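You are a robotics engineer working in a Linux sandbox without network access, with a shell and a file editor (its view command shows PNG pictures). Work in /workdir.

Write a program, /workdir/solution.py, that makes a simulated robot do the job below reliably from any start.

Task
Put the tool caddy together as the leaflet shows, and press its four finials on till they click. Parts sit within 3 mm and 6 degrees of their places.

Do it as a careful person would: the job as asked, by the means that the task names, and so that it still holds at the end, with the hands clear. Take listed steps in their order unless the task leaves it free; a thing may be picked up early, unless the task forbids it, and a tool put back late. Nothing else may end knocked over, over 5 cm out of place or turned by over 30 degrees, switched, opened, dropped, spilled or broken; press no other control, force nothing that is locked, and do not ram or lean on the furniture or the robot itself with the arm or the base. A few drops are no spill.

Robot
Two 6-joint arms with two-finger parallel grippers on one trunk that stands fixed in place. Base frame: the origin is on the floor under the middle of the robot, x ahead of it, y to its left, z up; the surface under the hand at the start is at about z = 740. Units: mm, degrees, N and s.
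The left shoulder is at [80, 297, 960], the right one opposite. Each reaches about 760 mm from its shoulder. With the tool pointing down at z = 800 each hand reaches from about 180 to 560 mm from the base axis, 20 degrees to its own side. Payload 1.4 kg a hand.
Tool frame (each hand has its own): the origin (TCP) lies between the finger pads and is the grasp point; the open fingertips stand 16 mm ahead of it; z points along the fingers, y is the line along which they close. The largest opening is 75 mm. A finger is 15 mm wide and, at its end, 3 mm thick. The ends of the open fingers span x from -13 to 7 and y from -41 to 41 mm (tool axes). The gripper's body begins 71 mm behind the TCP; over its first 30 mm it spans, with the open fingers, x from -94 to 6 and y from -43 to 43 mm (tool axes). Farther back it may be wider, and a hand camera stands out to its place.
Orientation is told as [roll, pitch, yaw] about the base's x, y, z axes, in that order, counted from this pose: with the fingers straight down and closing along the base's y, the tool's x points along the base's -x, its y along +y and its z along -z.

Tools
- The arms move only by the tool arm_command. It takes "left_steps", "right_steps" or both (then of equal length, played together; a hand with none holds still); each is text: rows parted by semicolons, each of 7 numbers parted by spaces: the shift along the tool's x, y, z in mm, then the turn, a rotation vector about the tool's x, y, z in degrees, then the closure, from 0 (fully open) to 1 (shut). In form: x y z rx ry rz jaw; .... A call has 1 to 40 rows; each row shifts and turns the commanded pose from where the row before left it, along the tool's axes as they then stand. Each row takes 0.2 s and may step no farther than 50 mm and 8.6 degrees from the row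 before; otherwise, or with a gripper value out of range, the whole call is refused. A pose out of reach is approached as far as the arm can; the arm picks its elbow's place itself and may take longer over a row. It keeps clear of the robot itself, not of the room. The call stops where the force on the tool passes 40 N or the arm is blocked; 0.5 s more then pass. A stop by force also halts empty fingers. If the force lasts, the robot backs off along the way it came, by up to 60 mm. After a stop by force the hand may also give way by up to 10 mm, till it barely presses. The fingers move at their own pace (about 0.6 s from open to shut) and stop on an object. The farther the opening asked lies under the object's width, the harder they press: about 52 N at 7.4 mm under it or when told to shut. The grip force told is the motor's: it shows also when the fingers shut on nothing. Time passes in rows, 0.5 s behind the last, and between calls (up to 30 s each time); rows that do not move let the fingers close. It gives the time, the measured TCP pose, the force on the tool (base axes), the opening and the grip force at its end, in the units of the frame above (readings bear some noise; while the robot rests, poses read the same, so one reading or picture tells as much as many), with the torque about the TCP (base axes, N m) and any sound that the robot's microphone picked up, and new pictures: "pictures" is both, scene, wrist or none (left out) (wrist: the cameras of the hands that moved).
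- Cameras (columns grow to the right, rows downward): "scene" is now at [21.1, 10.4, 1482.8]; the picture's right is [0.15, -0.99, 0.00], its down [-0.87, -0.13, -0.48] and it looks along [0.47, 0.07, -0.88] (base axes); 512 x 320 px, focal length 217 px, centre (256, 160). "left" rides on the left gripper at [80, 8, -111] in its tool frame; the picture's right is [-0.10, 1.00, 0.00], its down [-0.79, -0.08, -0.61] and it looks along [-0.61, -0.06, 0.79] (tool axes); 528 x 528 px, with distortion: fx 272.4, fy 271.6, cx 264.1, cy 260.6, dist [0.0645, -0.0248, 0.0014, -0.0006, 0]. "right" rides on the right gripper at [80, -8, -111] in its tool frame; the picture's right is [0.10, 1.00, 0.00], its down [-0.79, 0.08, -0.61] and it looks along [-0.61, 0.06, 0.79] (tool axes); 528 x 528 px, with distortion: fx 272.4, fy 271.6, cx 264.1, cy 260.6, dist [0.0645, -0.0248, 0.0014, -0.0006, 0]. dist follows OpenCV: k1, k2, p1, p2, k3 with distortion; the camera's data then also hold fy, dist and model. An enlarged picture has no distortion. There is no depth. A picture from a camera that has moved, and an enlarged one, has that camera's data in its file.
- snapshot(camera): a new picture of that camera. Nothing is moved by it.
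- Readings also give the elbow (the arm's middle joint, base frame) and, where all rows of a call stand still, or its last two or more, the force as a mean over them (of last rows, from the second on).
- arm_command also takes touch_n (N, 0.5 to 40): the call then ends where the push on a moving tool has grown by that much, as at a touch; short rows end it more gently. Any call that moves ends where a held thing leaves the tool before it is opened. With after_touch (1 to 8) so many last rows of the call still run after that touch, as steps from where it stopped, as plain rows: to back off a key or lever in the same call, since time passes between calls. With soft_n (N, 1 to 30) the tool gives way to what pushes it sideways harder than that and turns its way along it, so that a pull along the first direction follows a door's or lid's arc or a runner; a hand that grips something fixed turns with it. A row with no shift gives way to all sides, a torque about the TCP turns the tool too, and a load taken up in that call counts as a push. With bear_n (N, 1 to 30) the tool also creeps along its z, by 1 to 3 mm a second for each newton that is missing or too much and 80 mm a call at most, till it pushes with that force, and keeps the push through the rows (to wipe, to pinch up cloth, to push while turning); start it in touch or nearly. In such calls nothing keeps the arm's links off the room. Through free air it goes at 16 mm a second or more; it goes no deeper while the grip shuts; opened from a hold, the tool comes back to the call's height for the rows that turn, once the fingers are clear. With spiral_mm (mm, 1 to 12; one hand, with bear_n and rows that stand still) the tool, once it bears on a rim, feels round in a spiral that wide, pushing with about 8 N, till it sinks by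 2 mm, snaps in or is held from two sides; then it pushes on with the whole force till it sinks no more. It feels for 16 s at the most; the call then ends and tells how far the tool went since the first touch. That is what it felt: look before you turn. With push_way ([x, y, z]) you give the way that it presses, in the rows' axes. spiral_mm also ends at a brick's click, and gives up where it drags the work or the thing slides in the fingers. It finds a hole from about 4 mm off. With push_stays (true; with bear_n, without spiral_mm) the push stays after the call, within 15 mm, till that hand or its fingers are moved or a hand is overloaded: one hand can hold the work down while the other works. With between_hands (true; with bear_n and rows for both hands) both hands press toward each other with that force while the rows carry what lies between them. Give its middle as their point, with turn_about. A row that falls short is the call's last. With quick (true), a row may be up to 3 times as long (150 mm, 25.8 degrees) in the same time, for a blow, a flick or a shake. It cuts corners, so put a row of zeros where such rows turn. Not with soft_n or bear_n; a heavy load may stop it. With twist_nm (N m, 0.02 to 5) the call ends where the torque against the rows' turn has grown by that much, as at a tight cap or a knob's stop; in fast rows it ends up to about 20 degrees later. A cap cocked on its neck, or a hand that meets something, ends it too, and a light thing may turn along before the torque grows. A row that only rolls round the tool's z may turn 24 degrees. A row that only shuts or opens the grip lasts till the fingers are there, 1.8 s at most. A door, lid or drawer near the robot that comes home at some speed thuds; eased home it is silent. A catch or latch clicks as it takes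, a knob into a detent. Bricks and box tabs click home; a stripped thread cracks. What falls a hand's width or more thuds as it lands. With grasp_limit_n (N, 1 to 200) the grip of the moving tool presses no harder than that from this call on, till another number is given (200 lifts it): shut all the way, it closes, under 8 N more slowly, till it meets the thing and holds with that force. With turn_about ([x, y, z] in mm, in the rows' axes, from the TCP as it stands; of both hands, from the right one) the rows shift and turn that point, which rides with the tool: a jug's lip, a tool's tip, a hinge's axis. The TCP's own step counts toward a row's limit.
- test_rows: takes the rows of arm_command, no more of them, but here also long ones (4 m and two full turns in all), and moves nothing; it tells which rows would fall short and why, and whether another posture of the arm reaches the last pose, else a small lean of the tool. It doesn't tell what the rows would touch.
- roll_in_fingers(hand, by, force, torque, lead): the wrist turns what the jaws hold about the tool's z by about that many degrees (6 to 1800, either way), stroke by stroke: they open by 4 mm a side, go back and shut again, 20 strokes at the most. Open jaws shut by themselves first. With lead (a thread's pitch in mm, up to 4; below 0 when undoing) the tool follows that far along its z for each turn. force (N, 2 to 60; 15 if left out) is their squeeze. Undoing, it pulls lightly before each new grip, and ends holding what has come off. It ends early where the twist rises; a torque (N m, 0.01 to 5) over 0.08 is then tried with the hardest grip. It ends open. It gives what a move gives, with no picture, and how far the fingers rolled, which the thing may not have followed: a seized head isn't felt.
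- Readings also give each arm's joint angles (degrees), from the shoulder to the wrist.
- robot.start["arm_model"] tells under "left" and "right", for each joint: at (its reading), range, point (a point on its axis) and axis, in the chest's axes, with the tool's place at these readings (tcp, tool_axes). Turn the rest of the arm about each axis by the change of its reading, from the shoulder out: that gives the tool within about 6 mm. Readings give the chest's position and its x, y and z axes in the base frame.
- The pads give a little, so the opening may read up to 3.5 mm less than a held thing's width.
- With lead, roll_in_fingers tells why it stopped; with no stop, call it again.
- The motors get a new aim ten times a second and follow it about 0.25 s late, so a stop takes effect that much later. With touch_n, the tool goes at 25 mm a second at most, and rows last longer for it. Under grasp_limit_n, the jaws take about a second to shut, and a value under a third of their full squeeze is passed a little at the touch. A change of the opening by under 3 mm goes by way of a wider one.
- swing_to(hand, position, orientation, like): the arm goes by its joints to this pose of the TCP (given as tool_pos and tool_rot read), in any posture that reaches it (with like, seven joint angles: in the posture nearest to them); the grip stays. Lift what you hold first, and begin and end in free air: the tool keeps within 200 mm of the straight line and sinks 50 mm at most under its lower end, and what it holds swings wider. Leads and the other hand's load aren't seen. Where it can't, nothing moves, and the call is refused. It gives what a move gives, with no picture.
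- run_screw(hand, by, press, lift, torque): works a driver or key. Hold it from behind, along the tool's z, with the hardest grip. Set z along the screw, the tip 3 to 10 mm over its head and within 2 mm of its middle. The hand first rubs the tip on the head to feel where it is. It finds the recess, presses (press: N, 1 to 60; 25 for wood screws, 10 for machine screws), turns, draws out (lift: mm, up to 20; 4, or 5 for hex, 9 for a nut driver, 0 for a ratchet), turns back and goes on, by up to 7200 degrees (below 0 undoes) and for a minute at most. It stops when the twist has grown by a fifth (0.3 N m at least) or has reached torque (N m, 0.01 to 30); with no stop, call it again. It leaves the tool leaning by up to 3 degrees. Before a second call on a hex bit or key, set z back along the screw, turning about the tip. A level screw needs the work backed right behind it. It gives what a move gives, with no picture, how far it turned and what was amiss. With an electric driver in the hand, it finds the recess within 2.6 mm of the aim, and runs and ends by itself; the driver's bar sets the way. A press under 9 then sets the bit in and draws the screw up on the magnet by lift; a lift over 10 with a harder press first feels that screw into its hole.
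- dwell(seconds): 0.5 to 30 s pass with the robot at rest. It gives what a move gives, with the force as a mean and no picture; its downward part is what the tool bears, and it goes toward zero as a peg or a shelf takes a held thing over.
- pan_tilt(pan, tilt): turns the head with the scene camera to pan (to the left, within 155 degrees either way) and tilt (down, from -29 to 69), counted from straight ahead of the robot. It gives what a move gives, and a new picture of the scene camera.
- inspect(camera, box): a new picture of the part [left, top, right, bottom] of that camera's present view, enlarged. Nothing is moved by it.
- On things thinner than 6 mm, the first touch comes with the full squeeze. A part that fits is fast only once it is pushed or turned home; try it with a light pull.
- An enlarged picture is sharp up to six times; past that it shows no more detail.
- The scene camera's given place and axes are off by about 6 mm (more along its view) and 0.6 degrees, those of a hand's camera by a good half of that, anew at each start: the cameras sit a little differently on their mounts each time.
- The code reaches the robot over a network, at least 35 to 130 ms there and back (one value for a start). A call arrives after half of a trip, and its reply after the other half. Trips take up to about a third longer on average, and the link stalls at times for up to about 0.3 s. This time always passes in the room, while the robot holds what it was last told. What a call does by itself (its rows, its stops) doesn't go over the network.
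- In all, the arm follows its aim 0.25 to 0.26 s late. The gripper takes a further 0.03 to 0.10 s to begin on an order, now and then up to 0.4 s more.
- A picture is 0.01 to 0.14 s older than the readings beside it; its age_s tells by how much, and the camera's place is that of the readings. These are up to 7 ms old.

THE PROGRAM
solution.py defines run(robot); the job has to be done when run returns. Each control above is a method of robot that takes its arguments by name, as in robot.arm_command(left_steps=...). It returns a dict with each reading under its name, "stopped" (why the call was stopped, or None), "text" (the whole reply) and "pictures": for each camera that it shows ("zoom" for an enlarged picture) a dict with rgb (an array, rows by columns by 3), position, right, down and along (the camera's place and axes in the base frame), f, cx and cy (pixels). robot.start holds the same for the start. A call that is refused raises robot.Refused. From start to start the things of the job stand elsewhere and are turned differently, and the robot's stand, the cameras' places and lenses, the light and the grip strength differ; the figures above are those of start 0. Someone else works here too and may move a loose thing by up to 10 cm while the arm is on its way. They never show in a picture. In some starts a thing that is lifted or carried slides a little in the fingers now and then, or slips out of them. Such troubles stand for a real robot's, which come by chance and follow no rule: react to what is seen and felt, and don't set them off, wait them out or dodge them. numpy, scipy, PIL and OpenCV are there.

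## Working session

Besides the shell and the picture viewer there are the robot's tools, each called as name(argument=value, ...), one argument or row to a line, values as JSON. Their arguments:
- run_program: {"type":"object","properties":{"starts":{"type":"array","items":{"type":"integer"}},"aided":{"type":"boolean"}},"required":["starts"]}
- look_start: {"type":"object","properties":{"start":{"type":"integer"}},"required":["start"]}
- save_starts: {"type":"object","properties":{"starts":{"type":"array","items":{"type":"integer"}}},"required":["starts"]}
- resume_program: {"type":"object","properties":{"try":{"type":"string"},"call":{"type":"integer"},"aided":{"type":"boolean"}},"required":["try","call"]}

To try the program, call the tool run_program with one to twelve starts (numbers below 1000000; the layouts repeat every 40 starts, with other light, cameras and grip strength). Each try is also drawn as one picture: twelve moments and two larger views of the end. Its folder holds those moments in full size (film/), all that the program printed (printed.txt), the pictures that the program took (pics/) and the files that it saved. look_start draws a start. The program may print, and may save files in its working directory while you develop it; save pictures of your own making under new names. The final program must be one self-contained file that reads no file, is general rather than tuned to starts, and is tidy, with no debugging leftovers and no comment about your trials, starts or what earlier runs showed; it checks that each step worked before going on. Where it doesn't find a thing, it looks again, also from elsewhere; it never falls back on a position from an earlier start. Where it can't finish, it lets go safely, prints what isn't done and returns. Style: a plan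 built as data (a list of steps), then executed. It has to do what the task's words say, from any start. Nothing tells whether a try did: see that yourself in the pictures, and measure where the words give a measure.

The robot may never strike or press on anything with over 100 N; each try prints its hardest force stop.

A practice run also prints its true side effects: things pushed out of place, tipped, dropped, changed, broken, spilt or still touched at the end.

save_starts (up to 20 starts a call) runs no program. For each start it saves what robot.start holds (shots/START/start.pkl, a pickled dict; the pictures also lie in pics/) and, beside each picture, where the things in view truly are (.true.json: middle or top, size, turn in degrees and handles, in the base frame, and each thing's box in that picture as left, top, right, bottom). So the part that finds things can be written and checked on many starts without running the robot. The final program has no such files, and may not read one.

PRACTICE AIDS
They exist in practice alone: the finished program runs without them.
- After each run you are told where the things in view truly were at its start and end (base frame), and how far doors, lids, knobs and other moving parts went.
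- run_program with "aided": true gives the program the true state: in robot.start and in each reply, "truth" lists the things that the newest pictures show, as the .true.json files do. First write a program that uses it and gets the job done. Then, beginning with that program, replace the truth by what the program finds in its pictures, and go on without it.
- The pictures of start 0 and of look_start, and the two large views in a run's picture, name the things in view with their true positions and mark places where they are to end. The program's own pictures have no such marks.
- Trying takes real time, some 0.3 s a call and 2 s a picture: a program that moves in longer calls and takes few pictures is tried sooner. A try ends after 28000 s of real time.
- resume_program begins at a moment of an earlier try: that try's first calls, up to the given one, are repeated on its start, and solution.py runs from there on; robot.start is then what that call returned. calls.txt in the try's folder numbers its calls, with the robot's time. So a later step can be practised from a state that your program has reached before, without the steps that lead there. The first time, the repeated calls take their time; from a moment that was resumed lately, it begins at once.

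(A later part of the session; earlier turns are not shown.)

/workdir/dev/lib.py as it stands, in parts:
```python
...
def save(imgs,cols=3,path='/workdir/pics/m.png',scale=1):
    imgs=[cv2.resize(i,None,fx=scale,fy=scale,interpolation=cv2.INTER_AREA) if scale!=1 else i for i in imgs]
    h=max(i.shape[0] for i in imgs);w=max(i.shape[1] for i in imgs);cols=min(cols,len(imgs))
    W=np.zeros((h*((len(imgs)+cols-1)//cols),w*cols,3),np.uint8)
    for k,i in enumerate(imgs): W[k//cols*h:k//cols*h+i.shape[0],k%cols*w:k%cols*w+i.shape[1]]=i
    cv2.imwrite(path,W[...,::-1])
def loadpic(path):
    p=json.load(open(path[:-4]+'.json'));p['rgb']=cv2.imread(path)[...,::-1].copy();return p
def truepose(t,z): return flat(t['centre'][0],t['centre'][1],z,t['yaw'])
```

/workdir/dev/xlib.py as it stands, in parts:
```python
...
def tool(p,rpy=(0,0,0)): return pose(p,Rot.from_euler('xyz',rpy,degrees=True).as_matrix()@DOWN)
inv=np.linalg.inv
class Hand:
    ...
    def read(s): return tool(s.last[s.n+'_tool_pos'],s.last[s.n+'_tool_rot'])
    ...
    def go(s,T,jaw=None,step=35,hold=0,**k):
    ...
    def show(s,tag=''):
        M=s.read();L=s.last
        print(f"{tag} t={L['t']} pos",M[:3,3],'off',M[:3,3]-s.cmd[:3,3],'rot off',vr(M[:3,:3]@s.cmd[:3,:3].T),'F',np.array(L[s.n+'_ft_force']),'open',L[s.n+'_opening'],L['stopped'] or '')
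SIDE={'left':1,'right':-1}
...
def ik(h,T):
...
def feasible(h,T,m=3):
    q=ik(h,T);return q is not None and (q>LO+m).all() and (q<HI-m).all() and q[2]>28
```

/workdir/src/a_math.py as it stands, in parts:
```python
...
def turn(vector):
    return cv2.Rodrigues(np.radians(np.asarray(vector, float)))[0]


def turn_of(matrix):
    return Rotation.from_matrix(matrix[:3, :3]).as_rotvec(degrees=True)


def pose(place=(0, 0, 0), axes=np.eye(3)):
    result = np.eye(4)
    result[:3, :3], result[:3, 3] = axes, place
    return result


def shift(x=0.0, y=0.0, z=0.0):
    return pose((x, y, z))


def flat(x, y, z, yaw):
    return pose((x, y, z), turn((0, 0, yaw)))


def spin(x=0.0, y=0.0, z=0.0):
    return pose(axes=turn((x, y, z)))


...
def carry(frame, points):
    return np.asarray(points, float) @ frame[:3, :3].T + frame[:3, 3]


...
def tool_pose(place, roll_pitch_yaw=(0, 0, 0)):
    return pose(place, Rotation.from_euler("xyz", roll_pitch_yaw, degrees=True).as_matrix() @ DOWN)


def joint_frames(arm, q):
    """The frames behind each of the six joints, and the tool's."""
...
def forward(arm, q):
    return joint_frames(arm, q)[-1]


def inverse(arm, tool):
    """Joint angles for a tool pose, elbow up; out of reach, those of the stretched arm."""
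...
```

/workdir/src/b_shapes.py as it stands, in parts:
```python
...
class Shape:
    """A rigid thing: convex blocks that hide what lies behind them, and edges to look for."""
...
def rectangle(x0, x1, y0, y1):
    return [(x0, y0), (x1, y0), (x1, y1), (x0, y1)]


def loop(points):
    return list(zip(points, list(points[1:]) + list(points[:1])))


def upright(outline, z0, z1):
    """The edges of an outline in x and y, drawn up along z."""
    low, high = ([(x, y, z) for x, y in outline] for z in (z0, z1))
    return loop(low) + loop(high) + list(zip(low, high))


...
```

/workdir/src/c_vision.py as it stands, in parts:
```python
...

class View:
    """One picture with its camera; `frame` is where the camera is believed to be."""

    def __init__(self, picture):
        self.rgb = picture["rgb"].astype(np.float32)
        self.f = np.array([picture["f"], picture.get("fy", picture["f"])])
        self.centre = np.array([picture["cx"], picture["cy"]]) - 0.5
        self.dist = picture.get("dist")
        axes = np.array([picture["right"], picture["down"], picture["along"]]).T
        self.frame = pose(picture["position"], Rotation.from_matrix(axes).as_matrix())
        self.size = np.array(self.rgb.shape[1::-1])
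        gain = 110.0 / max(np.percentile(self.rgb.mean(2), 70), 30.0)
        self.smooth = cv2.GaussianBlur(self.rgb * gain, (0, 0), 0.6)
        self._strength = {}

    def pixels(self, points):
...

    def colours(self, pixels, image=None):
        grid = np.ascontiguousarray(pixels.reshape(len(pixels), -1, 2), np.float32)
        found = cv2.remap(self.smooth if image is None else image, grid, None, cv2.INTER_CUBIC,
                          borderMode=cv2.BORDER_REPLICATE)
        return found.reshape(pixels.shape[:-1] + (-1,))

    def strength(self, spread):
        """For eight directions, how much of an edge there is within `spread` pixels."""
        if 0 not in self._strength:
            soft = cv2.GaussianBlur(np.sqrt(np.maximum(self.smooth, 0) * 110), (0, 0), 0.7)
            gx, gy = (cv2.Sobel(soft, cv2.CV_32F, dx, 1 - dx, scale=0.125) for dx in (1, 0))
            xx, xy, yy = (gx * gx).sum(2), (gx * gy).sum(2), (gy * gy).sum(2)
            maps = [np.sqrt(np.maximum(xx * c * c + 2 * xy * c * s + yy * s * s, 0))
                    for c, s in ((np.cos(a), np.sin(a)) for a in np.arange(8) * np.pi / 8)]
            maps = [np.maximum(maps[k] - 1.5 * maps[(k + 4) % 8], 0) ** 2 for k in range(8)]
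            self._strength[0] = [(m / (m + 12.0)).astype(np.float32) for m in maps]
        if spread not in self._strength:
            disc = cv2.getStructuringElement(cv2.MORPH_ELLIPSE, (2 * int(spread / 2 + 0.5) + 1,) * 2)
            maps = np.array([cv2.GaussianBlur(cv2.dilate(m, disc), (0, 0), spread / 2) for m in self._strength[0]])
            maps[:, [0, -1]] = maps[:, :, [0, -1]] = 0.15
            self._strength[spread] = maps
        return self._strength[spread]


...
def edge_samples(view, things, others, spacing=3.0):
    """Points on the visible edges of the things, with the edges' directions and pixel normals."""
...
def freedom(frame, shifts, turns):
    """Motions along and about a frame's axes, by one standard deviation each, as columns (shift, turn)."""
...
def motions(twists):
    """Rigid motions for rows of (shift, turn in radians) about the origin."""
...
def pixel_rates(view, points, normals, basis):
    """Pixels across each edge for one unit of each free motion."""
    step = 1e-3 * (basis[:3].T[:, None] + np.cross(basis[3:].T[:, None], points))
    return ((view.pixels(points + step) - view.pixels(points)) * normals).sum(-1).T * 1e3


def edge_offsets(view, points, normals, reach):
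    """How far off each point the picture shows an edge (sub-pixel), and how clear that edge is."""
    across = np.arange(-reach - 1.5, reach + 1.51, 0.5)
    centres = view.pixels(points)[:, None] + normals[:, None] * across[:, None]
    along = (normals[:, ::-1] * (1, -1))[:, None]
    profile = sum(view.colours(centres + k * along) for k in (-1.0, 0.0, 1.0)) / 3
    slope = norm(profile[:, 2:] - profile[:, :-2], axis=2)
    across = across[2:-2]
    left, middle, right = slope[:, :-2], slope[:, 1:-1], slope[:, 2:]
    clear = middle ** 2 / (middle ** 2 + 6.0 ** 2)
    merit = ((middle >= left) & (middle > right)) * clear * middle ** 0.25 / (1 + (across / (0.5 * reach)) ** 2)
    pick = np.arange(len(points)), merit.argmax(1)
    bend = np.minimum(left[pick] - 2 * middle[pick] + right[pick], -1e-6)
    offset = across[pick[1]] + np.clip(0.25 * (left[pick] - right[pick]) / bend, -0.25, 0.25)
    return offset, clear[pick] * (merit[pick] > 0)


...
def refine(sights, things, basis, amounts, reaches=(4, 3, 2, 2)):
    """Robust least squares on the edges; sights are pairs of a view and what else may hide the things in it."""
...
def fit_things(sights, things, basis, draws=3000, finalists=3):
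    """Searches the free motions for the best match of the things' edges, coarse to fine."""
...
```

View /workdir/pics/m.png

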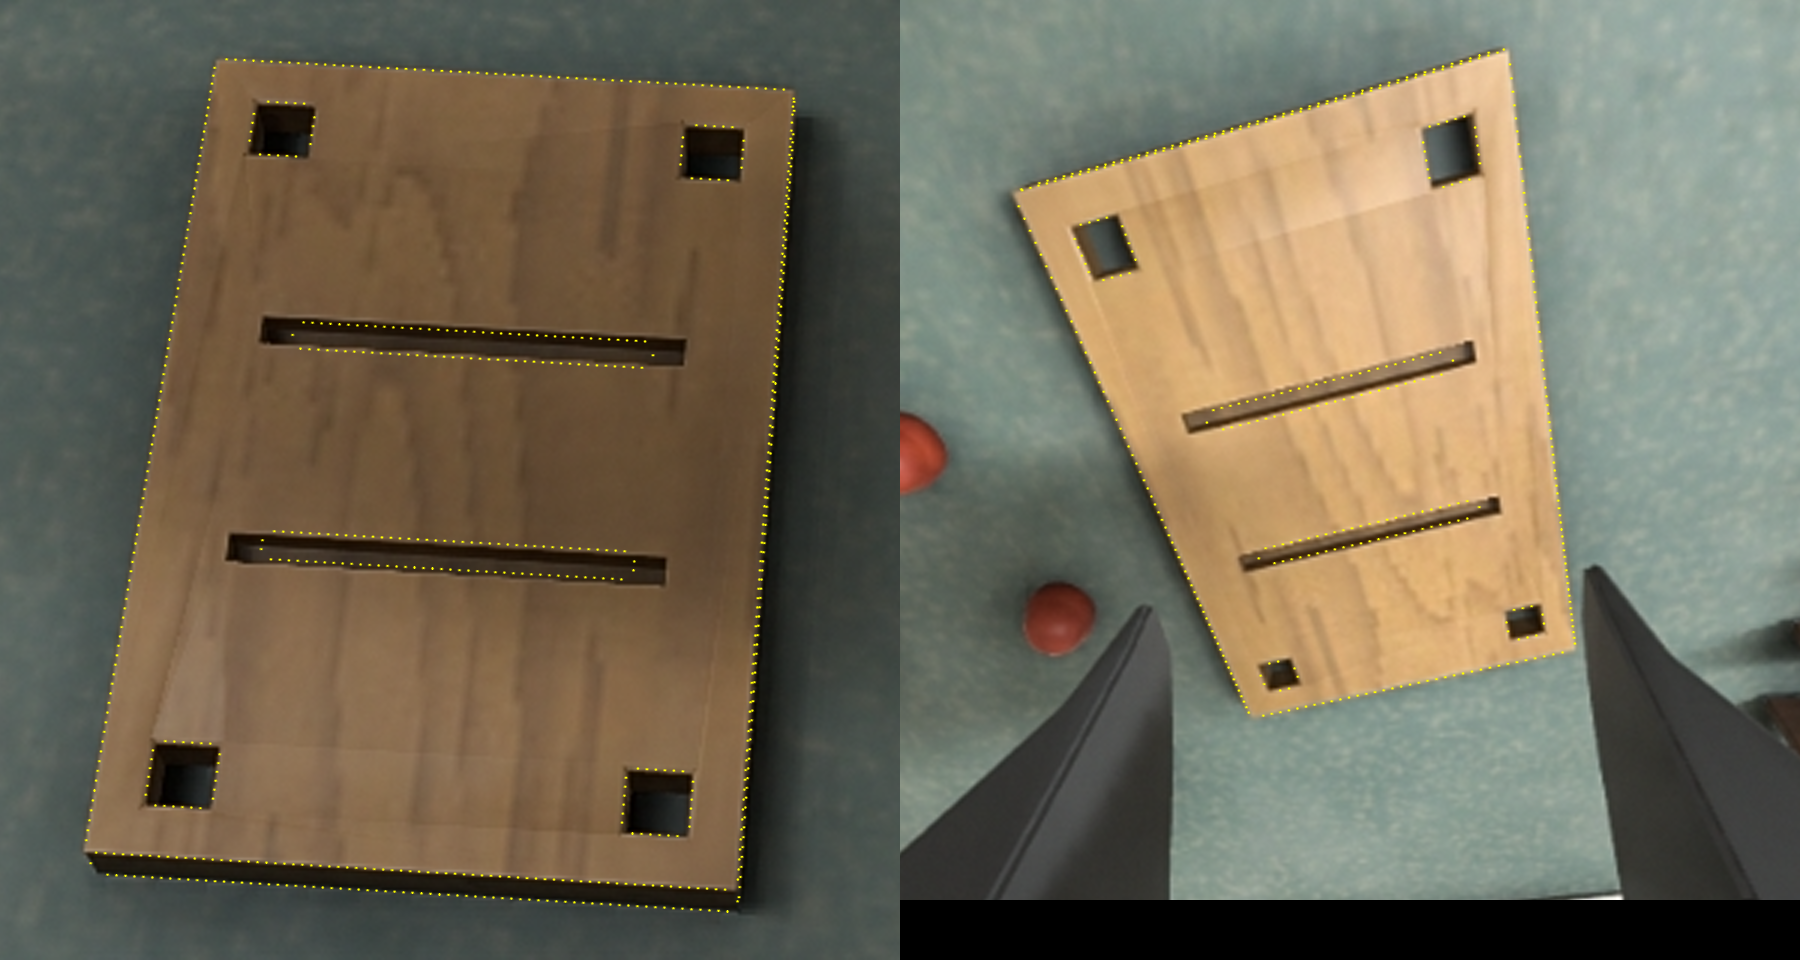

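```bash
cd /workdir; cat >> dev/lib.py <<'E'
def fit_params(make,p0,data,iters=6,reaches=(4,3,3,2,2,2),verbose=True):
    """data: list of [views(list of (view,others)), pose, basis]; joint fit of shape parameters and poses"""
    names=list(p0);p=np.array([p0[k] for k in names],float)
    am=[np.zeros(d[2].shape[1]) for d in data]
    for reach in reaches:
        sh=make(**dict(zip(names,p)))
        dE=[(make(**dict(zip(names,p+np.eye(len(p))[k]*.01))).edges-sh.edges)/.01 for k in range(len(p))]
        H=np.eye(len(p))*.3;g=np.zeros(len(p));sc=[];res=[]
        for i,(sights,T,basis) in enumerate(data):
            f=refine(sights,[(sh,T)],basis,am[i],(reach,reach))
            if not f.count: continue
            am[i]=f.amounts;P=f.motion@T;sc.append(f.score)
            A=[];Bm=[];o=[];w=[]
            for v,others in sights:
                pts,n=edge_samples(v,[(sh,P)],others)
                if not len(pts): continue
                loc=carry(inv(P),pts);a=sh.edges[:,0];d=sh.edges[:,1]-a
                s=np.clip(((loc[:,None]-a)*d).sum(2)/(d*d).sum(1),0,1);dist=norm(a+s[...,None]*d-loc[:,None],axis=2);e=dist.argmin(1);s=s[np.arange(len(e)),e][:,None]
                ok=dist.min(1)<1e-3
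                off,cl=edge_offsets(v,pts,n,reach)
                A.append(np.array([((v.pixels(pts+.01*((D[e,0]*(1-s)+D[e,1]*s)@P[:3,:3].T))-v.pixels(pts))*n).sum(1)*100*ok for D in dE]).T)
                Bm.append(pixel_rates(v,pts,n,basis));o.append(off);w.append(cl/(1+(off/(reach/3))**2)**2)
            A,Bm,o,w=map(np.concatenate,(A,Bm,o,w))
            HB=Bm.T@(Bm*w[:,None])+np.eye(Bm.shape[1]);HAB=A.T@(Bm*w[:,None])
            H+=A.T@(A*w[:,None])-HAB@np.linalg.solve(HB,HAB.T);g+=A.T@(w*o)-HAB@np.linalg.solve(HB,Bm.T@(w*o)-am[i]*.5);res.append(o[w>.3])
        p=p+np.linalg.solve(H,g)
    if verbose: print({k:round(float(v),2) for k,v in zip(names,p)},'sd',np.sqrt(np.diag(inv(H)))*.5,'score',np.round(np.mean(sc),3),'rms',np.concatenate(res).std().round(3))
    return dict(zip(names,p)),[motions((d[2]@a)[None])[0]@d[1] for d,a in zip(data,am)]
E
cat > dev/t.py <<'E'
from lib import *
def mk(px=83,py=53,hx=7.5,hy=7.5,sx=28,sw=3.6,sl=50.5,th=16,L=102,Wd=72):
    edges = upright(rectangle(-L, L, -Wd, Wd), -th, 0)
    for x, y in itertools.product((-px, px), (-py, py)):
        edges += loop([(a, b, 0) for a, b in rectangle(x - hx, x + hx, y - hy, y + hy)])
    for x in (-sx, sx):
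        edges += loop([(a, b, 0) for a, b in rectangle(x - sw, x + sw, -sl, sl)])
    return Shape([box(-L, L, -Wd, Wd, -th, 0)], edges)
sh=mk();out={}
for s in (0,7,9,18):
    log=pickle.load(open(f'../runs/005_start{s}/e2.pkl','rb'));data=[];rec=[]
    for tag,h,cmd,last,pic in log:
        if tag!='base': continue
        tb=[t for t in last['truth'] if t['name']=='caddy base']
        if not tb: continue
        B=truepose(tb[0],756)
        v=View(pic);T=tool_pose(last[h+'_tool_pos'],last[h+'_tool_rot']);W=T@shift(-44,0,-200)
        bs=freedom(W,(6,6,6),(3,3,3));f=fit_things([(v,[])],[(sh,B)],bs);v._strength={}
        print(s,h,B[:2,3],round(f.score,2),f.count,end=' | ')
        if f.score>.55: data.append([[(v,[])],f.motion@B,bs*3]);rec.append((h,T,v.frame,B,cmd))
    print()
    p,P=fit_params(mk,dict(px=83,py=53,hx=7.5,hy=7.5,sx=28,sw=3.6,sl=50.5,th=16,Wd=72),data)
    out[s]=[r+(q,) for r,q in zip(rec,P)]
pickle.dump(out,open('armerr.pkl','wb'))
v=View(loadpic('../runs/003_start5/pics/008_zoom.png'));B=flat(331,149,756,-173);bs=freedom(B,(10,10,5),(.6,.6,1))
f=fit_things([(v,[])],[(sh,B)],bs);fit_params(mk,dict(px=83,py=53,hx=7.5,hy=7.5,sx=28,sw=3.6,sl=50.5,th=16,Wd=72),[[[(v,[])],f.motion@B,bs]])
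E
cd dev; python3 t.py
```

```text
0 left [406.  79.] 0.94 474 | 0 left [406.  79.] 0.97 395 | 0 left [406.  79.] 0.96 395 | 0 left [406.  79.] 0.97 440 | 0 left [406.  79.] 0.96 467 | 0 left [406.  79.] 0.97 372 | 0 left [406.  79.] 0.97 351 | 0 left [406.  79.] 0.85 553 | 0 left [406.  79.] 0.95 414 | 0 left [406.  79.] 0.97 378 | 0 right [406.  79.] 0.73 551 | 0 right [406.  79.] 0.92 468 | 0 right [406.  79.] 0.88 536 | 0 right [406.  79.] 0.85 496 | 0 right [406.  79.] 0.84 496 | 0 right [406.  79.] 0.88 554 | 0 right [406.  79.] 0.9 400 | 0 right [406.  79.] 0.84 570 | 0 right [406.  79.] 0.93 479 | 0 right [406.  79.] 0.83 525 | 
{'px': 82.9, 'py': 52.88, 'hx': 7.18, 'hy': 7.18, 'sx': 27.99, 'sw': 3.56, 'sl': 50.51, 'th': 16.62, 'Wd': 71.96} sd [0.02 0.02 0.02 0.02 0.01 0.01 0.04 0.34 0.02] score 0.924 rms 0.15
7 left [358.  35.] 0.94 442 | 7 left [358.  35.] 0.95 466 | 7 left [358.  35.] 0.95 438 | 7 left [358.  35.] 0.95 372 | 7 left [358.  35.] 0.96 514 | 7 left [358.  35.] 0.96 560 | 7 left [358.  35.] 0.97 425 | 7 left [358.  35.] 0.94 456 | 7 left [358.  35.] 0.97 413 | 7 left [358.  35.] 0.96 407 | 7 right [358.  35.] 0.82 581 | 7 right [358.  35.] 0.96 413 | 7 right [358.  35.] 0.93 458 | 7 right [358.  35.] 0.92 493 | 7 right [358.  35.] 0.9 534 | 7 right [358.  35.] 0.93 479 | 7 right [358.  35.] 0.93 482 | 7 right [358.  35.] 0.93 346 | 7 right [358.  35.] 0.94 413 | 7 right [358.  35.] 0.96 245 | 
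{'px': 82.93, 'py': 52.95, 'hx': 7.28, 'hy': 7.3, 'sx': 28.01, 'sw': 3.67, 'sl': 50.65, 'th': 2.42, 'Wd': 72.0} sd [0.02 0.02 0.02 0.02 0.01 0.01 0.04 0.6  0.01] score 0.955 rms 0.12
9 left [390.  60.] 0.83 537 | 9 left [390.  60.] 0.93 441 | 9 left [390.  60.] 0.92 373 | 9 left [390.  60.] 0.84 531 | 9 left [390.  60.] 0.84 548 | 9 left [390.  60.] 0.78 592 | 9 left [390.  60.] 0.92 419 | 9 left [390.  60.] 0.93 430 | 9 left [390.  60.] 0.92 431 | 9 left [390.  60.] 0.81 499 | 9 right [390.  60.] 0.85 614 | 9 right [390.  60.] 0.93 461 | 9 right [390.  60.] 0.91 407 | 9 right [355.  25.] 0.85 645 | 9 right [331.   2.] 0.91 379 | 9 right [331.   2.] 0.93 427 | 9 right [331.   2.] 0.92 494 | 9 right [331.   2.] 0.88 380 | 9 right [331.   2.] 0.88 507 | 9 right [331.   2.] 0.9 539 | 
{'px': 82.76, 'py': 52.89, 'hx': 7.06, 'hy': 7.11, 'sx': 28.0, 'sw': 3.57, 'sl': 50.44, 'th': 14.62, 'Wd': 72.0} sd [0.02 0.02 0.02 0.02 0.01 0.01 0.04 0.22 0.02] score 0.909 rms 0.151
18 left [363.  55.] 0.92 436 | 18 left [363.  55.] 0.9 451 | 18 left [363.  55.] 0.87 475 | 18 left [363.  55.] 0.92 359 | 18 left [363.  55.] 0.92 471 | 18 left [363.  55.] 0.9 552 | 18 left [363.  55.] 0.94 365 | 18 left [363.  55.] 0.92 413 | 18 left [363.  55.] 0.92 428 | 18 left [363.  55.] 0.94 401 | 18 right [363.  55.] 0.9 508 | 18 right [363.  55.] 0.96 424 | 18 right [363.  55.] 0.94 556 | 18 right [363.  55.] 0.96 500 | 18 right [363.  55.] 0.96 406 | 18 right [363.  55.] 0.93 498 | 18 right [363.  55.] 0.97 407 | 18 right [363.  55.] 0.95 466 | 18 right [363.  55.] 0.97 382 | 18 right [363.  55.] 0.97 397 | 
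{'px': 82.85, 'py': 52.87, 'hx': 7.18, 'hy': 7.23, 'sx': 27.99, 'sw': 3.59, 'sl': 50.55, 'th': 3.31, 'Wd': 71.95} sd [0.02 0.02 0.02 0.02 0.01 0.01 0.04 0.77 0.02] score 0.951 rms 0.134
{'px': 83.11, 'py': 52.9, 'hx': 7.25, 'hy': 7.34, 'sx': 28.01, 'sw': 3.6, 'sl': 50.5, 'th': 15.1, 'Wd': 71.94} sd [0.07 0.08 0.07 0.06 0.03 0.03 0.14 0.23 0.07] score 0.922 rms 0.217
```

```bash
cd /workdir/dev; cat > t2.py <<'E'
from lib import *
src=open('t.py').read();exec(src[src.index('def mk'):src.index('sh=mk()')])
E=pickle.load(open('armerr.pkl','rb'))
for s in (0,7,9,18):
    log=[l for l in pickle.load(open(f'../runs/005_start{s}/e2.pkl','rb')) if l[0]=='base']
    for gam in (1,1.6,2.2):
        data=[]
        for l,e in list(zip(log,E[s]))[::2]:
            v=View(l[4]);v.smooth=cv2.GaussianBlur((v.rgb/150)**gam*150/gam,(0,0),.6)
            data.append([[(v,[])],e[5],freedom(e[5],(5,5,5),(3,3,3))])
        print(s,gam,end=' ');fit_params(mk,dict(px=83,py=53,hx=7.3,sx=28,sw=3.6,sl=50.5,Wd=72),data,reaches=(2,2,2))
E
python3 t2.py
cat > t3.py <<'E'
from lib import *
from scipy.optimize import least_squares
E=pickle.load(open('armerr.pkl','rb'))
# gravity-like features
def grav(h,q):
    F=joint_frames(h,q);s=SIDE[h]
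    ax=[F[0][:3,2]*-s,F[1][:3,1],F[2][:3,1],F[3][:3,1],F[4][:3,0]*s,F[5][:3,2]*s]
    ms=[(1,1.3,(0,0,130)),(2,1.0,(130,0,50)),(3,.45,(0,0,-50)),(4,.4,(0,0,-10)),(5,.7,(0,0,-80))]
    return np.array([sum(np.cross(carry(F[k],c)-F[j][:3,3],[0,0,-9.81*m])@ax[j] for k,m,c in ms if k>=j)/1000 for j in range(6)])
for s in E:
  for h in SIDE:
    R=[r for r in E[s] if r[0]==h and norm(r[3][:2,3]-E[s][0][3][:2,3])<1]
    if len(R)<6: continue
    raw=[]
    for _,T,C,B,cmd,P in R:
        M=B@inv(P);raw.append(np.r_[(M@T)[:3,3]-T[:3,3],turn_of(M)])
    raw=np.array(raw);print(s,h,'raw mean',raw.mean(0),'sd',raw.std(0))
    def res(x,mode):
        out=[]
        for _,T,C,B,cmd,P in R:
            q=inverse(h,T);g=grav(h,q);sg=np.tanh((inverse(h,cmd)-q)/.2)
            Tt=forward(h,q+x[:6]+(x[15:21]*g if mode>0 else 0)-(x[21:27]*sg if mode>1 else 0))
            Bw=flat(x[6],x[7],0,0)@B@spin(z=x[8])
            Tm=Bw@inv(P)@C@pose(x[9:12],turn(x[12:15]))@inv(C)@T
            out+=[*(Tt[:3,3]-Tm[:3,3]),*(turn_of(Tt[:3,:3]@Tm[:3,:3].T)*4)]
        return np.r_[out,x[:6]/3*.3,x[6:9]/.4*.3,x[9:12]/2*.3,x[12:15]/.3*.3,x[15:21]/.5*.3,x[21:]/.3*.3]
    for mode in (0,1,2):
        f=least_squares(res,np.zeros(27),args=(mode,));r=f.fun[:-27].reshape(-1,6)
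        print('   ',mode,'rms',np.sqrt((r**2).mean(0))/[1,1,1,4,4,4],'off',f.x[:6],'cam',f.x[9:15],*( ['flex',f.x[15:21]] if mode==1 else ['play',f.x[21:]] if mode==2 else []))
E
python3 t3.py
```

```text
0 1 {'px': 82.93, 'py': 52.94, 'hx': 7.22, 'sx': 27.99, 'sw': 3.55, 'sl': 50.53, 'Wd': 71.96} sd [0.03 0.04 0.02 0.01 0.01 0.05 0.02] score 0.922 rms 0.164
0 1.6 {'px': 82.99, 'py': 52.91, 'hx': 7.37, 'sx': 28.01, 'sw': 3.64, 'sl': 50.67, 'Wd': 71.92} sd [0.03 0.03 0.03 0.01 0.01 0.05 0.02] score 0.931 rms 0.13
0 2.2 {'px': 83.04, 'py': 52.92, 'hx': 7.49, 'sx': 28.04, 'sw': 3.72, 'sl': 50.79, 'Wd': 71.88} sd [0.03 0.03 0.03 0.01 0.01 0.05 0.02] score 0.927 rms 0.123
7 1 {'px': 82.94, 'py': 52.93, 'hx': 7.27, 'sx': 28.02, 'sw': 3.66, 'sl': 50.63, 'Wd': 72.0} sd [0.03 0.03 0.02 0.01 0.01 0.06 0.02] score 0.943 rms 0.136
7 1.6 {'px': 82.99, 'py': 52.95, 'hx': 7.39, 'sx': 28.04, 'sw': 3.71, 'sl': 50.72, 'Wd': 71.96} sd [0.03 0.03 0.02 0.01 0.01 0.06 0.02] score 0.94 rms 0.117
7 2.2 {'px': 83.03, 'py': 52.98, 'hx': 7.48, 'sx': 28.05, 'sw': 3.76, 'sl': 50.79, 'Wd': 71.92} sd [0.03 0.03 0.02 0.01 0.01 0.06 0.02] score 0.927 rms 0.119
9 1 {'px': 82.8, 'py': 53.0, 'hx': 7.08, 'sx': 28.01, 'sw': 3.59, 'sl': 50.43, 'Wd': 72.01} sd [0.03 0.04 0.03 0.01 0.01 0.05 0.02] score 0.924 rms 0.159
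9 1.6 {'px': 82.87, 'py': 52.95, 'hx': 7.31, 'sx': 28.03, 'sw': 3.68, 'sl': 50.61, 'Wd': 71.96} sd [0.03 0.03 0.03 0.01 0.01 0.05 0.02] score 0.931 rms 0.14
9 2.2 {'px': 82.95, 'py': 52.99, 'hx': 7.49, 'sx': 28.06, 'sw': 3.76, 'sl': 50.75, 'Wd': 71.9} sd [0.03 0.03 0.03 0.01 0.01 0.05 0.02] score 0.926 rms 0.13
18 1 {'px': 82.9, 'py': 52.9, 'hx': 7.2, 'sx': 27.98, 'sw': 3.58, 'sl': 50.55, 'Wd': 71.95} sd [0.03 0.04 0.03 0.01 0.01 0.06 0.02] score 0.949 rms 0.146
18 1.6 {'px': 82.98, 'py': 52.91, 'hx': 7.37, 'sx': 28.01, 'sw': 3.67, 'sl': 50.68, 'Wd': 71.91} sd [0.03 0.03 0.03 0.01 0.01 0.06 0.02] score 0.952 rms 0.124
18 2.2 {'px': 83.03, 'py': 52.93, 'hx': 7.49, 'sx': 28.03, 'sw': 3.74, 'sl': 50.79, 'Wd': 71.87} sd [0.03 0.03 0.03 0.01 0.01 0.06 0.02] score 0.948 rms 0.12
0 left raw mean [-1.96 -9.89 -2.1   0.3  -3.85 -1.93] sd [2.1  1.76 1.44 0.27 0.34 0.33]
    0 rms [0.74 1.11 0.55 0.08 0.2  0.24] off [ 1.92 -1.99  2.31 -3.48  2.19 -0.79] cam [ 2.31  1.32 -5.63 -0.41  0.01 -0.17]
    1 rms [0.65 1.09 0.27 0.12 0.12 0.25] off [ 1.92 -3.31  3.11 -3.12  2.16 -0.85] cam [ 2.4   2.81 -7.59 -0.34  0.   -0.17] flex [ 0.    0.11 -0.19  1.02  1.44  0.  ]
    2 rms [0.58 0.83 0.34 0.1  0.1  0.05] off [ 1.86 -3.41  2.4  -3.37  2.14 -1.17] cam [ 2.54  1.57 -7.25 -0.33  0.01 -0.17] play [0.13 0.05 0.09 0.07 0.12 0.12]
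0 right raw mean [  2.18 -10.54  -1.76  -1.72   0.92  -6.3 ] sd [3.74 3.32 1.1  0.7  0.56 0.22]
    0 rms [0.57 0.61 0.83 0.15 0.13 0.22] off [-0.58  0.95 -0.44  1.67  1.22  5.87] cam [ 3.48  0.29  6.17 -0.28  0.12 -0.18]
    1 rms [0.52 0.6  0.64 0.15 0.12 0.22] off [-0.6   2.24  2.19  1.64  1.22  5.69] cam [ 3.32  0.2   6.38 -0.28  0.14 -0.17] flex [-0.   -0.1  -0.51  0.17  0.85  0.  ]
    2 rms [0.28 0.23 0.44 0.08 0.06 0.05] off [-0.59  2.4   0.46  1.97  1.23  5.79] cam [ 3.49 -0.09  3.82 -0.26  0.1  -0.2 ] play [0.25 0.08 0.02 0.04 0.12 0.01]
7 left raw mean [-1.28 -6.24  0.05  0.59 -3.81 -1.13] sd [0.84 1.15 1.56 0.27 0.22 0.36]
    0 rms [0.68 0.69 1.18 0.15 0.2  0.26] off [ 1.87 -0.99  2.26 -3.86  2.91 -1.25] cam [ 2.09 -1.7   4.14 -0.16  0.18  0.01]
    1 rms [0.61 0.78 0.74 0.19 0.15 0.26] off [ 1.88 -2.81 -1.07 -3.39  2.85 -1.17] cam [ 2.03 -0.11  2.08 -0.1   0.1  -0.05] flex [-0.    0.16  0.6   0.44  0.93  0.  ]
    2 rms [0.54 0.62 0.73 0.16 0.1  0.09] off [ 1.86 -2.9   0.25 -3.59  2.81 -1.26] cam [ 2.02 -0.96  2.47 -0.09  0.08 -0.07] play [0.08 0.13 0.11 0.14 0.1  0.19]
7 right raw mean [ 2.22 -2.36 -0.97 -0.36 -0.27 -1.42] sd [1.81 1.46 0.74 0.19 0.29 0.29]
    0 rms [0.96 0.69 0.8  0.16 0.18 0.3 ] off [-0.3  -0.02  1.2  -0.9   0.45  1.22] cam [ 2.98 -3.12  2.64 -0.15  0.04 -0.14]
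    1 rms [0.83 0.74 0.68 0.15 0.14 0.29] off [-0.28 -0.17  3.17 -0.87  0.61  1.2 ] cam [ 2.89 -2.55  1.87 -0.14  0.01 -0.16] flex [ 0.    0.   -0.38  0.75  1.63  0.  ]
    2 rms [0.63 0.68 0.66 0.14 0.14 0.24] off [-0.37  0.03  2.81 -0.73  0.57  1.18] cam [ 2.64 -2.31  0.99 -0.11 -0.   -0.17] play [ 0.15  0.02 -0.01  0.05  0.02  0.04]
9 left raw mean [-4.1  -1.07  2.88 -0.69  0.17  1.06] sd [2.09 3.47 1.06 0.44 0.41 0.22]
    0 rms [0.9  0.78 0.7  0.13 0.22 0.21] off [ 0.12 -0.39  0.77 -0.91 -0.57  0.37] cam [ 1.56 -0.54  5.29 -0.4   0.39  0.15]
    1 rms [0.69 0.79 0.65 0.17 0.13 0.21] off [ 0.12 -1.17  0.35 -0.46 -0.62  0.5 ] cam [ 1.37  0.99  3.26 -0.33  0.3   0.12] flex [0.   0.06 0.01 1.11 1.05 0.  ]
    2 rms [0.49 0.35 0.49 0.1  0.08 0.05] off [ 0.08 -1.87 -0.68 -0.72 -0.67  0.4 ] cam [ 1.36 -0.43  3.83 -0.3   0.29  0.14] play [0.16 0.13 0.11 0.15 0.15 0.08]
18 left raw mean [ 0.69  3.85  3.96  3.38 -0.87 -0.66] sd [1.47 2.84 1.3  0.27 0.51 0.42]
    0 rms [0.87 1.01 0.8  0.16 0.29 0.29] off [ 0.79  0.65  0.3   0.23  3.17 -0.14] cam [ 1.14 -4.29  8.95 -0.39  0.14  0.01]
    1 rms [0.79 0.87 0.69 0.12 0.17 0.29] off [ 0.86  1.99 -3.86  0.86  3.14  0.68] cam [ 0.03 -2.79  7.   -0.41  0.06  0.03] flex [-0.   -0.12  0.64  0.96  0.31  0.  ]
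    2 rms [0.5  0.4  0.51 0.08 0.09 0.07] off [ 0.82  1.18 -2.85  1.12  3.08  0.34] cam [ 0.64 -3.03  5.81 -0.37  0.03 -0.01] play [0.23 0.13 0.03 0.1  0.12 0.12]
18 right raw mean [ 0.33  3.67 -3.47  0.07 -1.09 -1.93] sd [3.58 2.62 0.97 0.29 0.22 0.23]
    0 rms [0.85 0.84 0.8  0.15 0.12 0.26] off [ 0.46 -0.14  0.8  -1.41  0.95  1.91] cam [ 0.06 -2.13 -3.39  0.01 -0.07 -0.04]
    1 rms [0.78 0.82 0.6  0.15 0.11 0.26] off [ 0.48 -1.43  2.61 -1.28  0.98  2.09] cam [ 0.19 -1.04 -4.85  0.03 -0.05 -0.04] flex [ 0.    0.09 -0.33  0.83  0.49  0.  ]
    2 rms [0.31 0.18 0.47 0.05 0.03 0.04] off [ 0.48 -1.46  1.81 -1.16  0.97  2.15] cam [ 0.25 -1.66 -5.1   0.07 -0.06 -0.07] play [0.2  0.1  0.09 0.12 0.15 0.13]
```

```bash
cd /workdir/dev; python3 - <<'E'
import re
s=open('../src/c_vision.py').read()
s=s.replace('''        gain = 110.0 / max(np.percentile(self.rgb.mean(2), 70), 30.0)
        self.smooth = cv2.GaussianBlur(self.rgb * gain, (0, 0), 0.6)
''','''        self.level = self.rgb / max(np.percentile(self.rgb.mean(2), 70), 30.0)
        self.light = cv2.GaussianBlur(self.level ** GAMMA, (0, 0), 0.6)
''').replace('''    def colours(self, pixels, image=None):''','''    def colours(self, pixels):''').replace("self.smooth if image is None else image, grid","self.light, grid")
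s=s.replace("cv2.GaussianBlur(np.sqrt(np.maximum(self.smooth, 0) * 110), (0, 0), 0.7)","cv2.GaussianBlur(np.sqrt(self.level) * 110, (0, 0), 0.9)")
s=s.replace('''    slope = norm(profile[:, 2:] - profile[:, :-2], axis=2)
''','''    slope = norm(profile[:, 2:] - profile[:, :-2], axis=2)
    contrast = 110 * norm(np.diff(np.maximum(profile[:, 1:-1], 0.004)[:, np.c_[:len(across) - 4, 2:len(across) - 2]]
                                  ** (1 / GAMMA), axis=2)[:, :, 0], axis=2)
''').replace('''    clear = middle ** 2 / (middle ** 2 + 6.0 ** 2)
    merit = ((middle >= left) & (middle > right)) * clear * middle ** 0.25 /''','''    clear = contrast ** 2 / (contrast ** 2 + 6.0 ** 2)
    merit = ((middle >= left) & (middle > right)) * clear * contrast ** 0.25 /''')
s=s.replace('''    contrast = 110 * norm(np.diff(np.maximum(profile[:, 1:-1], 0.004)[:, np.c_[:len(across) - 4, 2:len(across) - 2]]
                                  ** (1 / GAMMA), axis=2)[:, :, 0], axis=2)
''','''    level = np.maximum(profile[:, 1:-1], 0.004) ** (1 / GAMMA)
    contrast = 110 * norm(level[:, 2:] - level[:, :-2], axis=2)
''')
s=s.replace("class View:","GAMMA = 1.9\n\n\nclass View:")
open('../src/c_vision.py','w').write(s)
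E
cat > t.py <<'E'
from lib import *
log=[l for l in pickle.load(open('../runs/005_start0/e2.pkl','rb')) if l[0]=='finger']
ims=[]
for l in log[5:6]+log[7:8]:
    h=l[1];v=View(l[4]);T=tool_pose(l[3][h+'_tool_pos'],l[3][h+'_tool_rot']);print(l[3][h+'_opening'],(inv(T)@v.frame).round(3))
    im=cv2.resize((np.clip(v.rgb/255,0,1)**.5*255).astype(np.uint8),None,fx=1.5,fy=1.5,interpolation=cv2.INTER_CUBIC)
    ims.append(im)
save(ims)
E
python3 t.py
```

```text
22.1 [[   0.1    -0.79   -0.61   79.99]
 [   0.99    0.08    0.06   -6.52]
 [   0.     -0.61    0.79 -110.47]
 [   0.      0.      0.      1.  ]]
0.0 [[   0.1    -0.79   -0.61   80.34]
 [   0.99    0.08    0.06   -6.91]
 [  -0.     -0.61    0.79 -110.83]
 [   0.      0.      0.      1.  ]]
```

View /workdir/pics/m.png

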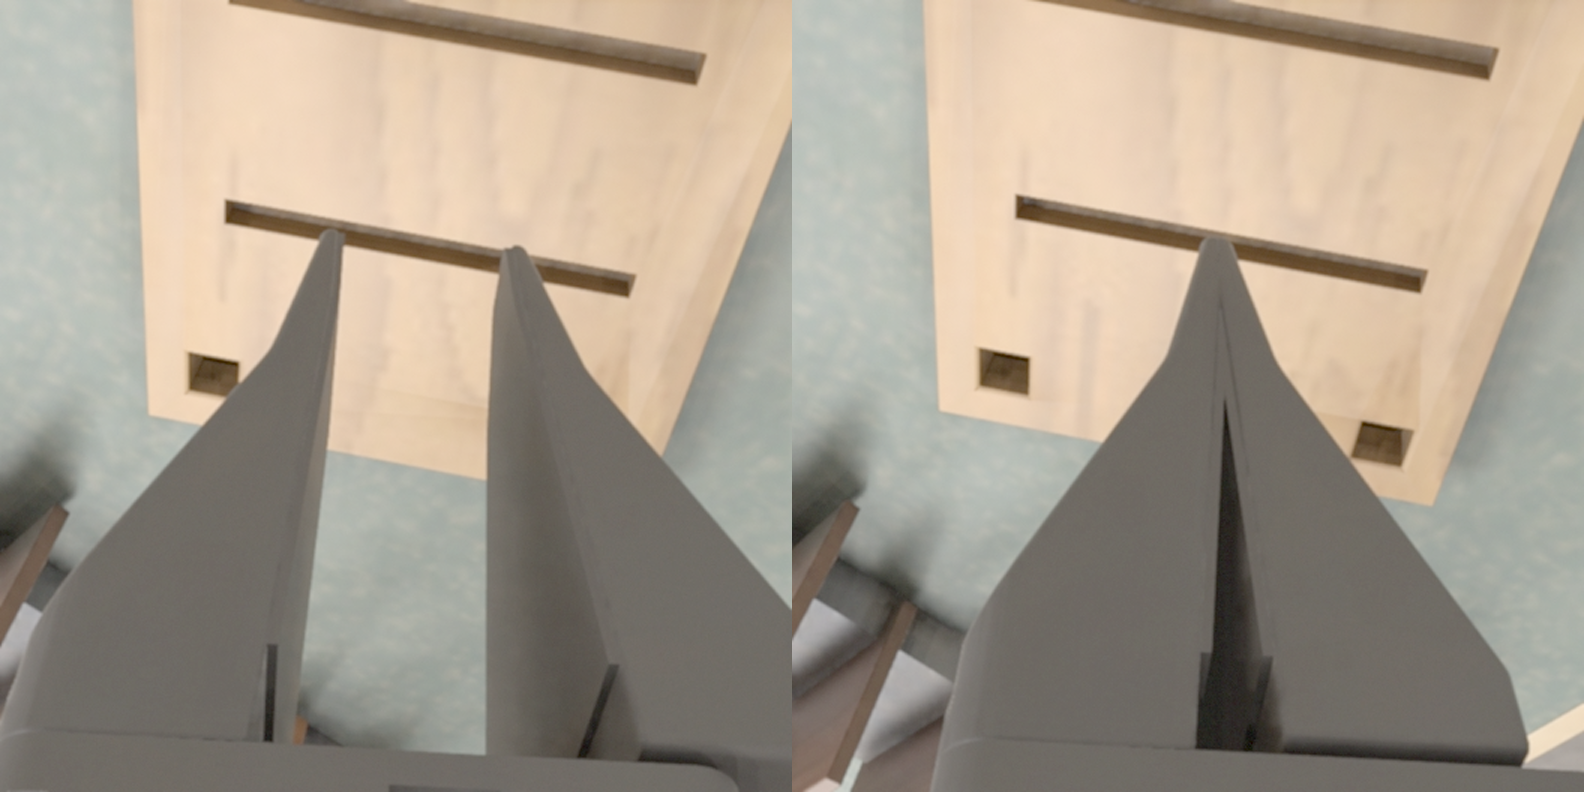

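```bash
cd /workdir/dev; cat > t.py <<'E'
from lib import *
from scipy.optimize import least_squares
M={}
for h in SIDE:
    L=[]
    for s in range(20):
        S=pickle.load(open(f'../shots/{s}/start.pkl','rb'));L.append(inv(tool_pose(S[h+'_tool_pos'],S[h+'_tool_rot']))@View(S['pictures'][h]).frame)
    M[h]=pose(np.mean(L,0)[:3,3],Rotation.from_matrix(np.array(L)[:,:3,:3]).mean().as_matrix());print(h,M[h][:3,3],np.std(L,0)[:3,3],np.round(turn_of(M[h]),3).tolist())
pickle.dump(M,open('mount.pkl','wb'))
log=[l for l in pickle.load(open('../runs/005_start0/e2.pkl','rb')) if l[0]=='finger']
v=View(log[5][4]);v.frame=M['right']
F={'tip':[(0,-1,1201-792,240),(0,1,1230-792,242),(22.1,-1,321,234),(22.1,1,525,250)],
'knee':[(0,-1,1166-792,360),(0,1,1277-792,369),(22.1,-1,269,352),(22.1,1,585,374)],
'sh':[(0,-1,985-792,605),(0,1,1507-792,668),(22.1,-1,60,590)],
'notch':[(0,-1,1211-792,654),(0,1,1262-792,657),(22.1,-1,276,645),(22.1,1,610,665)]}
for k,o in F.items():
    f=least_squares(lambda x:np.concatenate([v.pixels(np.array([x[0],x[3]+s*(x[1]+w/2),x[2]]))-((np.array([a,b])+.5)/1.5-.5) for w,s,a,b in o]),[0,3,0,0]);print(k,f.x,np.abs(f.fun).max())
E
python3 t.py
cat > e3.py <<'E'
def run(robot):
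    R=Hand(robot,'right');L=Hand(robot,'left')
    L.go(tool([230,430,1000],[0,0,35]))
    R.go(tool([300,-100,1000]))
    def z(n=1):
        v=robot.snapshot(camera='scene')['pictures']['scene'];p=R.read()@[-20,0,-35,1];d=p[:3]-v['position'];u=np.array([d@v['right'],d@v['down']])/(d@v['along'])*v['f']+[v['cx'],v['cy']]
        robot.inspect(camera='scene',box=[int(u[0]-64),int(u[1]-40),int(u[0]+64),int(u[1]+40)]);R.show()
    for axes in ([[1,0,0],[0,0,-1],[0,1,0]],):
        v=robot.start['pictures']['scene']
        zt=np.array([0.15,1,0]);yt=np.array([330,20,1100])-v['position'];zt=zt-yt*(zt@yt)/(yt@yt);zt/=np.linalg.norm(zt);yt/=np.linalg.norm(yt)
        for sg in (1,-1):
            T=pose([330,20,1100],np.array([np.cross(sg*yt,zt),sg*yt,zt]).T);print(ik('right',T))
            if feasible('right',T):
                R.go(T,jaw=1,hold=5);z();R.go(T,jaw=0,hold=5);z();break
E
cd ..; cat dev/xlib.py dev/e3.py > solution.py
```

```text
left [  80.24    7.93 -110.8 ] [0.61 0.52 0.12] [-28.452, -31.383, 91.748]
right [  80.43   -8.13 -110.3 ] [0.84 0.88 0.21] [-30.588, -27.719, 81.085]
tip [9.49 1.83 6.4  2.88] 0.7400165085377921
knee [  9.6    5.99 -18.67   2.86] 1.2932261524163664
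sh [  6.58  22.5  -51.31   4.83] 15.019343234804978
notch [ 11.55   1.99 -57.87   2.76] 0.2928115050841029
```

run_program(
  starts=[5],
)

```text
start 5: the program ran to its end; ended at 10 s after 8 calls; force stops 0; side effects: none; picture: runs/006_start5/film.png
truly, at the start (base frame, mm): caddy base middle [331.0, 149.0, 748.0], turned -173.0 degrees; grooved post middle [378.0, -87.0, 793.0], turned -77.0 degrees; grooved post middle [391.0, -143.0, 793.0], turned -167.0 degrees; grooved post middle [404.0, -200.0, 793.0], turned 13.0 degrees; grooved post middle [417.0, -256.0, 793.0], turned -77.0 degrees; cross divider middle [274.0, 423.0, 777.0], turned -96.0 degrees; short panel middle [357.0, 414.0, 781.0], turned -96.0 degrees; long panel middle [440.0, 405.0, 781.0], turned -96.0 degrees; cross divider middle [315.0, 418.0, 777.0], turned -96.0 degrees; short panel middle [399.0, 409.0, 781.0], turned -96.0 degrees; long panel middle [482.0, 400.0, 781.0], turned -96.0 degrees; handle board middle [524.0, 395.0, 807.0], turned -96.0 degrees; turned finial middle [384.0, 23.0, 753.0], turned 40.0 degrees; turned finial middle [481.0, 27.0, 753.0], turned -132.0 degrees; turned finial middle [456.0, -319.0, 753.0], turned 180.0 degrees; turned finial middle [311.0, -7.0, 753.0], turned -134.0 degrees
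truly, at the end (base frame, mm): caddy base middle [331.0, 149.0, 748.0], turned -173.0 degrees; grooved post middle [378.0, -87.0, 793.0], turned -77.0 degrees; grooved post middle [391.0, -143.0, 793.0], turned -167.0 degrees; grooved post middle [404.0, -200.0, 793.0], turned 13.0 degrees; grooved post middle [417.0, -256.0, 793.0], turned -77.0 degrees; cross divider middle [274.0, 423.0, 777.0], turned -96.0 degrees; short panel middle [357.0, 414.0, 781.0], turned -96.0 degrees; long panel middle [440.0, 405.0, 781.0], turned -96.0 degrees; cross divider middle [315.0, 418.0, 777.0], turned -96.0 degrees; short panel middle [399.0, 409.0, 781.0], turned -96.0 degrees; long panel middle [482.0, 400.0, 781.0], turned -96.0 degrees; handle board middle [524.0, 395.0, 807.0], turned -96.0 degrees; turned finial middle [384.0, 23.0, 753.0], turned 40.0 degrees; turned finial middle [481.0, 27.0, 753.0], turned -132.0 degrees; turned finial middle [456.0, -319.0, 753.0], turned 180.0 degrees; turned finial middle [311.0, -7.0, 753.0], turned -134.0 degrees
[  35.71   -0.19  147.92  -65.21   40.6  -123.  ]
[ 27.26   2.85 129.86 -51.85  32.24  59.06]
 t=8.1 pos [ 333.3   19.5 1105.1] off [ 3.3 -0.5  5.1] rot off [ 0.06 -1.   -0.79] F [1.  0.6 2.7] open 0.0 
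 t=10.3 pos [ 333.    19.6 1104.9] off [ 3.  -0.4  4.9] rot off [ 0.08 -0.9  -0.69] F [0.8 0.4 2.8] open 75.0
```

```bash
cd /workdir/dev; cat > t.py <<'E'
from lib import *
M=pickle.load(open('mount.pkl','rb'))
fs=sorted(glob.glob('../runs/006_start5/pics/*zoom.png'));ims=[]
v0=View(loadpic(fs[0]))
zt=np.array([0.15,1,0]);yt=np.array([330,20,1100])-v0.frame[:3,3];zt=zt-yt*(zt@yt)/(yt@yt);zt/=norm(zt);yt/=norm(yt)
T=pose([333.2,19.5,1105],np.array([np.cross(-yt,zt),-yt,zt]).T)
for f in fs:
    v=View(loadpic(f));im=cv2.resize((np.clip(v.rgb/255,0,1)**.55*255).astype(np.uint8),None,fx=2,fy=2,interpolation=cv2.INTER_CUBIC)
    for x in range(-100,41,10):
        for z in range(-100,31,10):
            u=(v.pixels(carry(T,[x,0,z]))+.5)*2;cv2.circle(im,(int(u[0]),int(u[1])),4 if x==z==0 else 1,(255,255,0),-1)
    ims.append(im)
save(ims[:1])
E
python3 t.py
```

```text
(no output)
```

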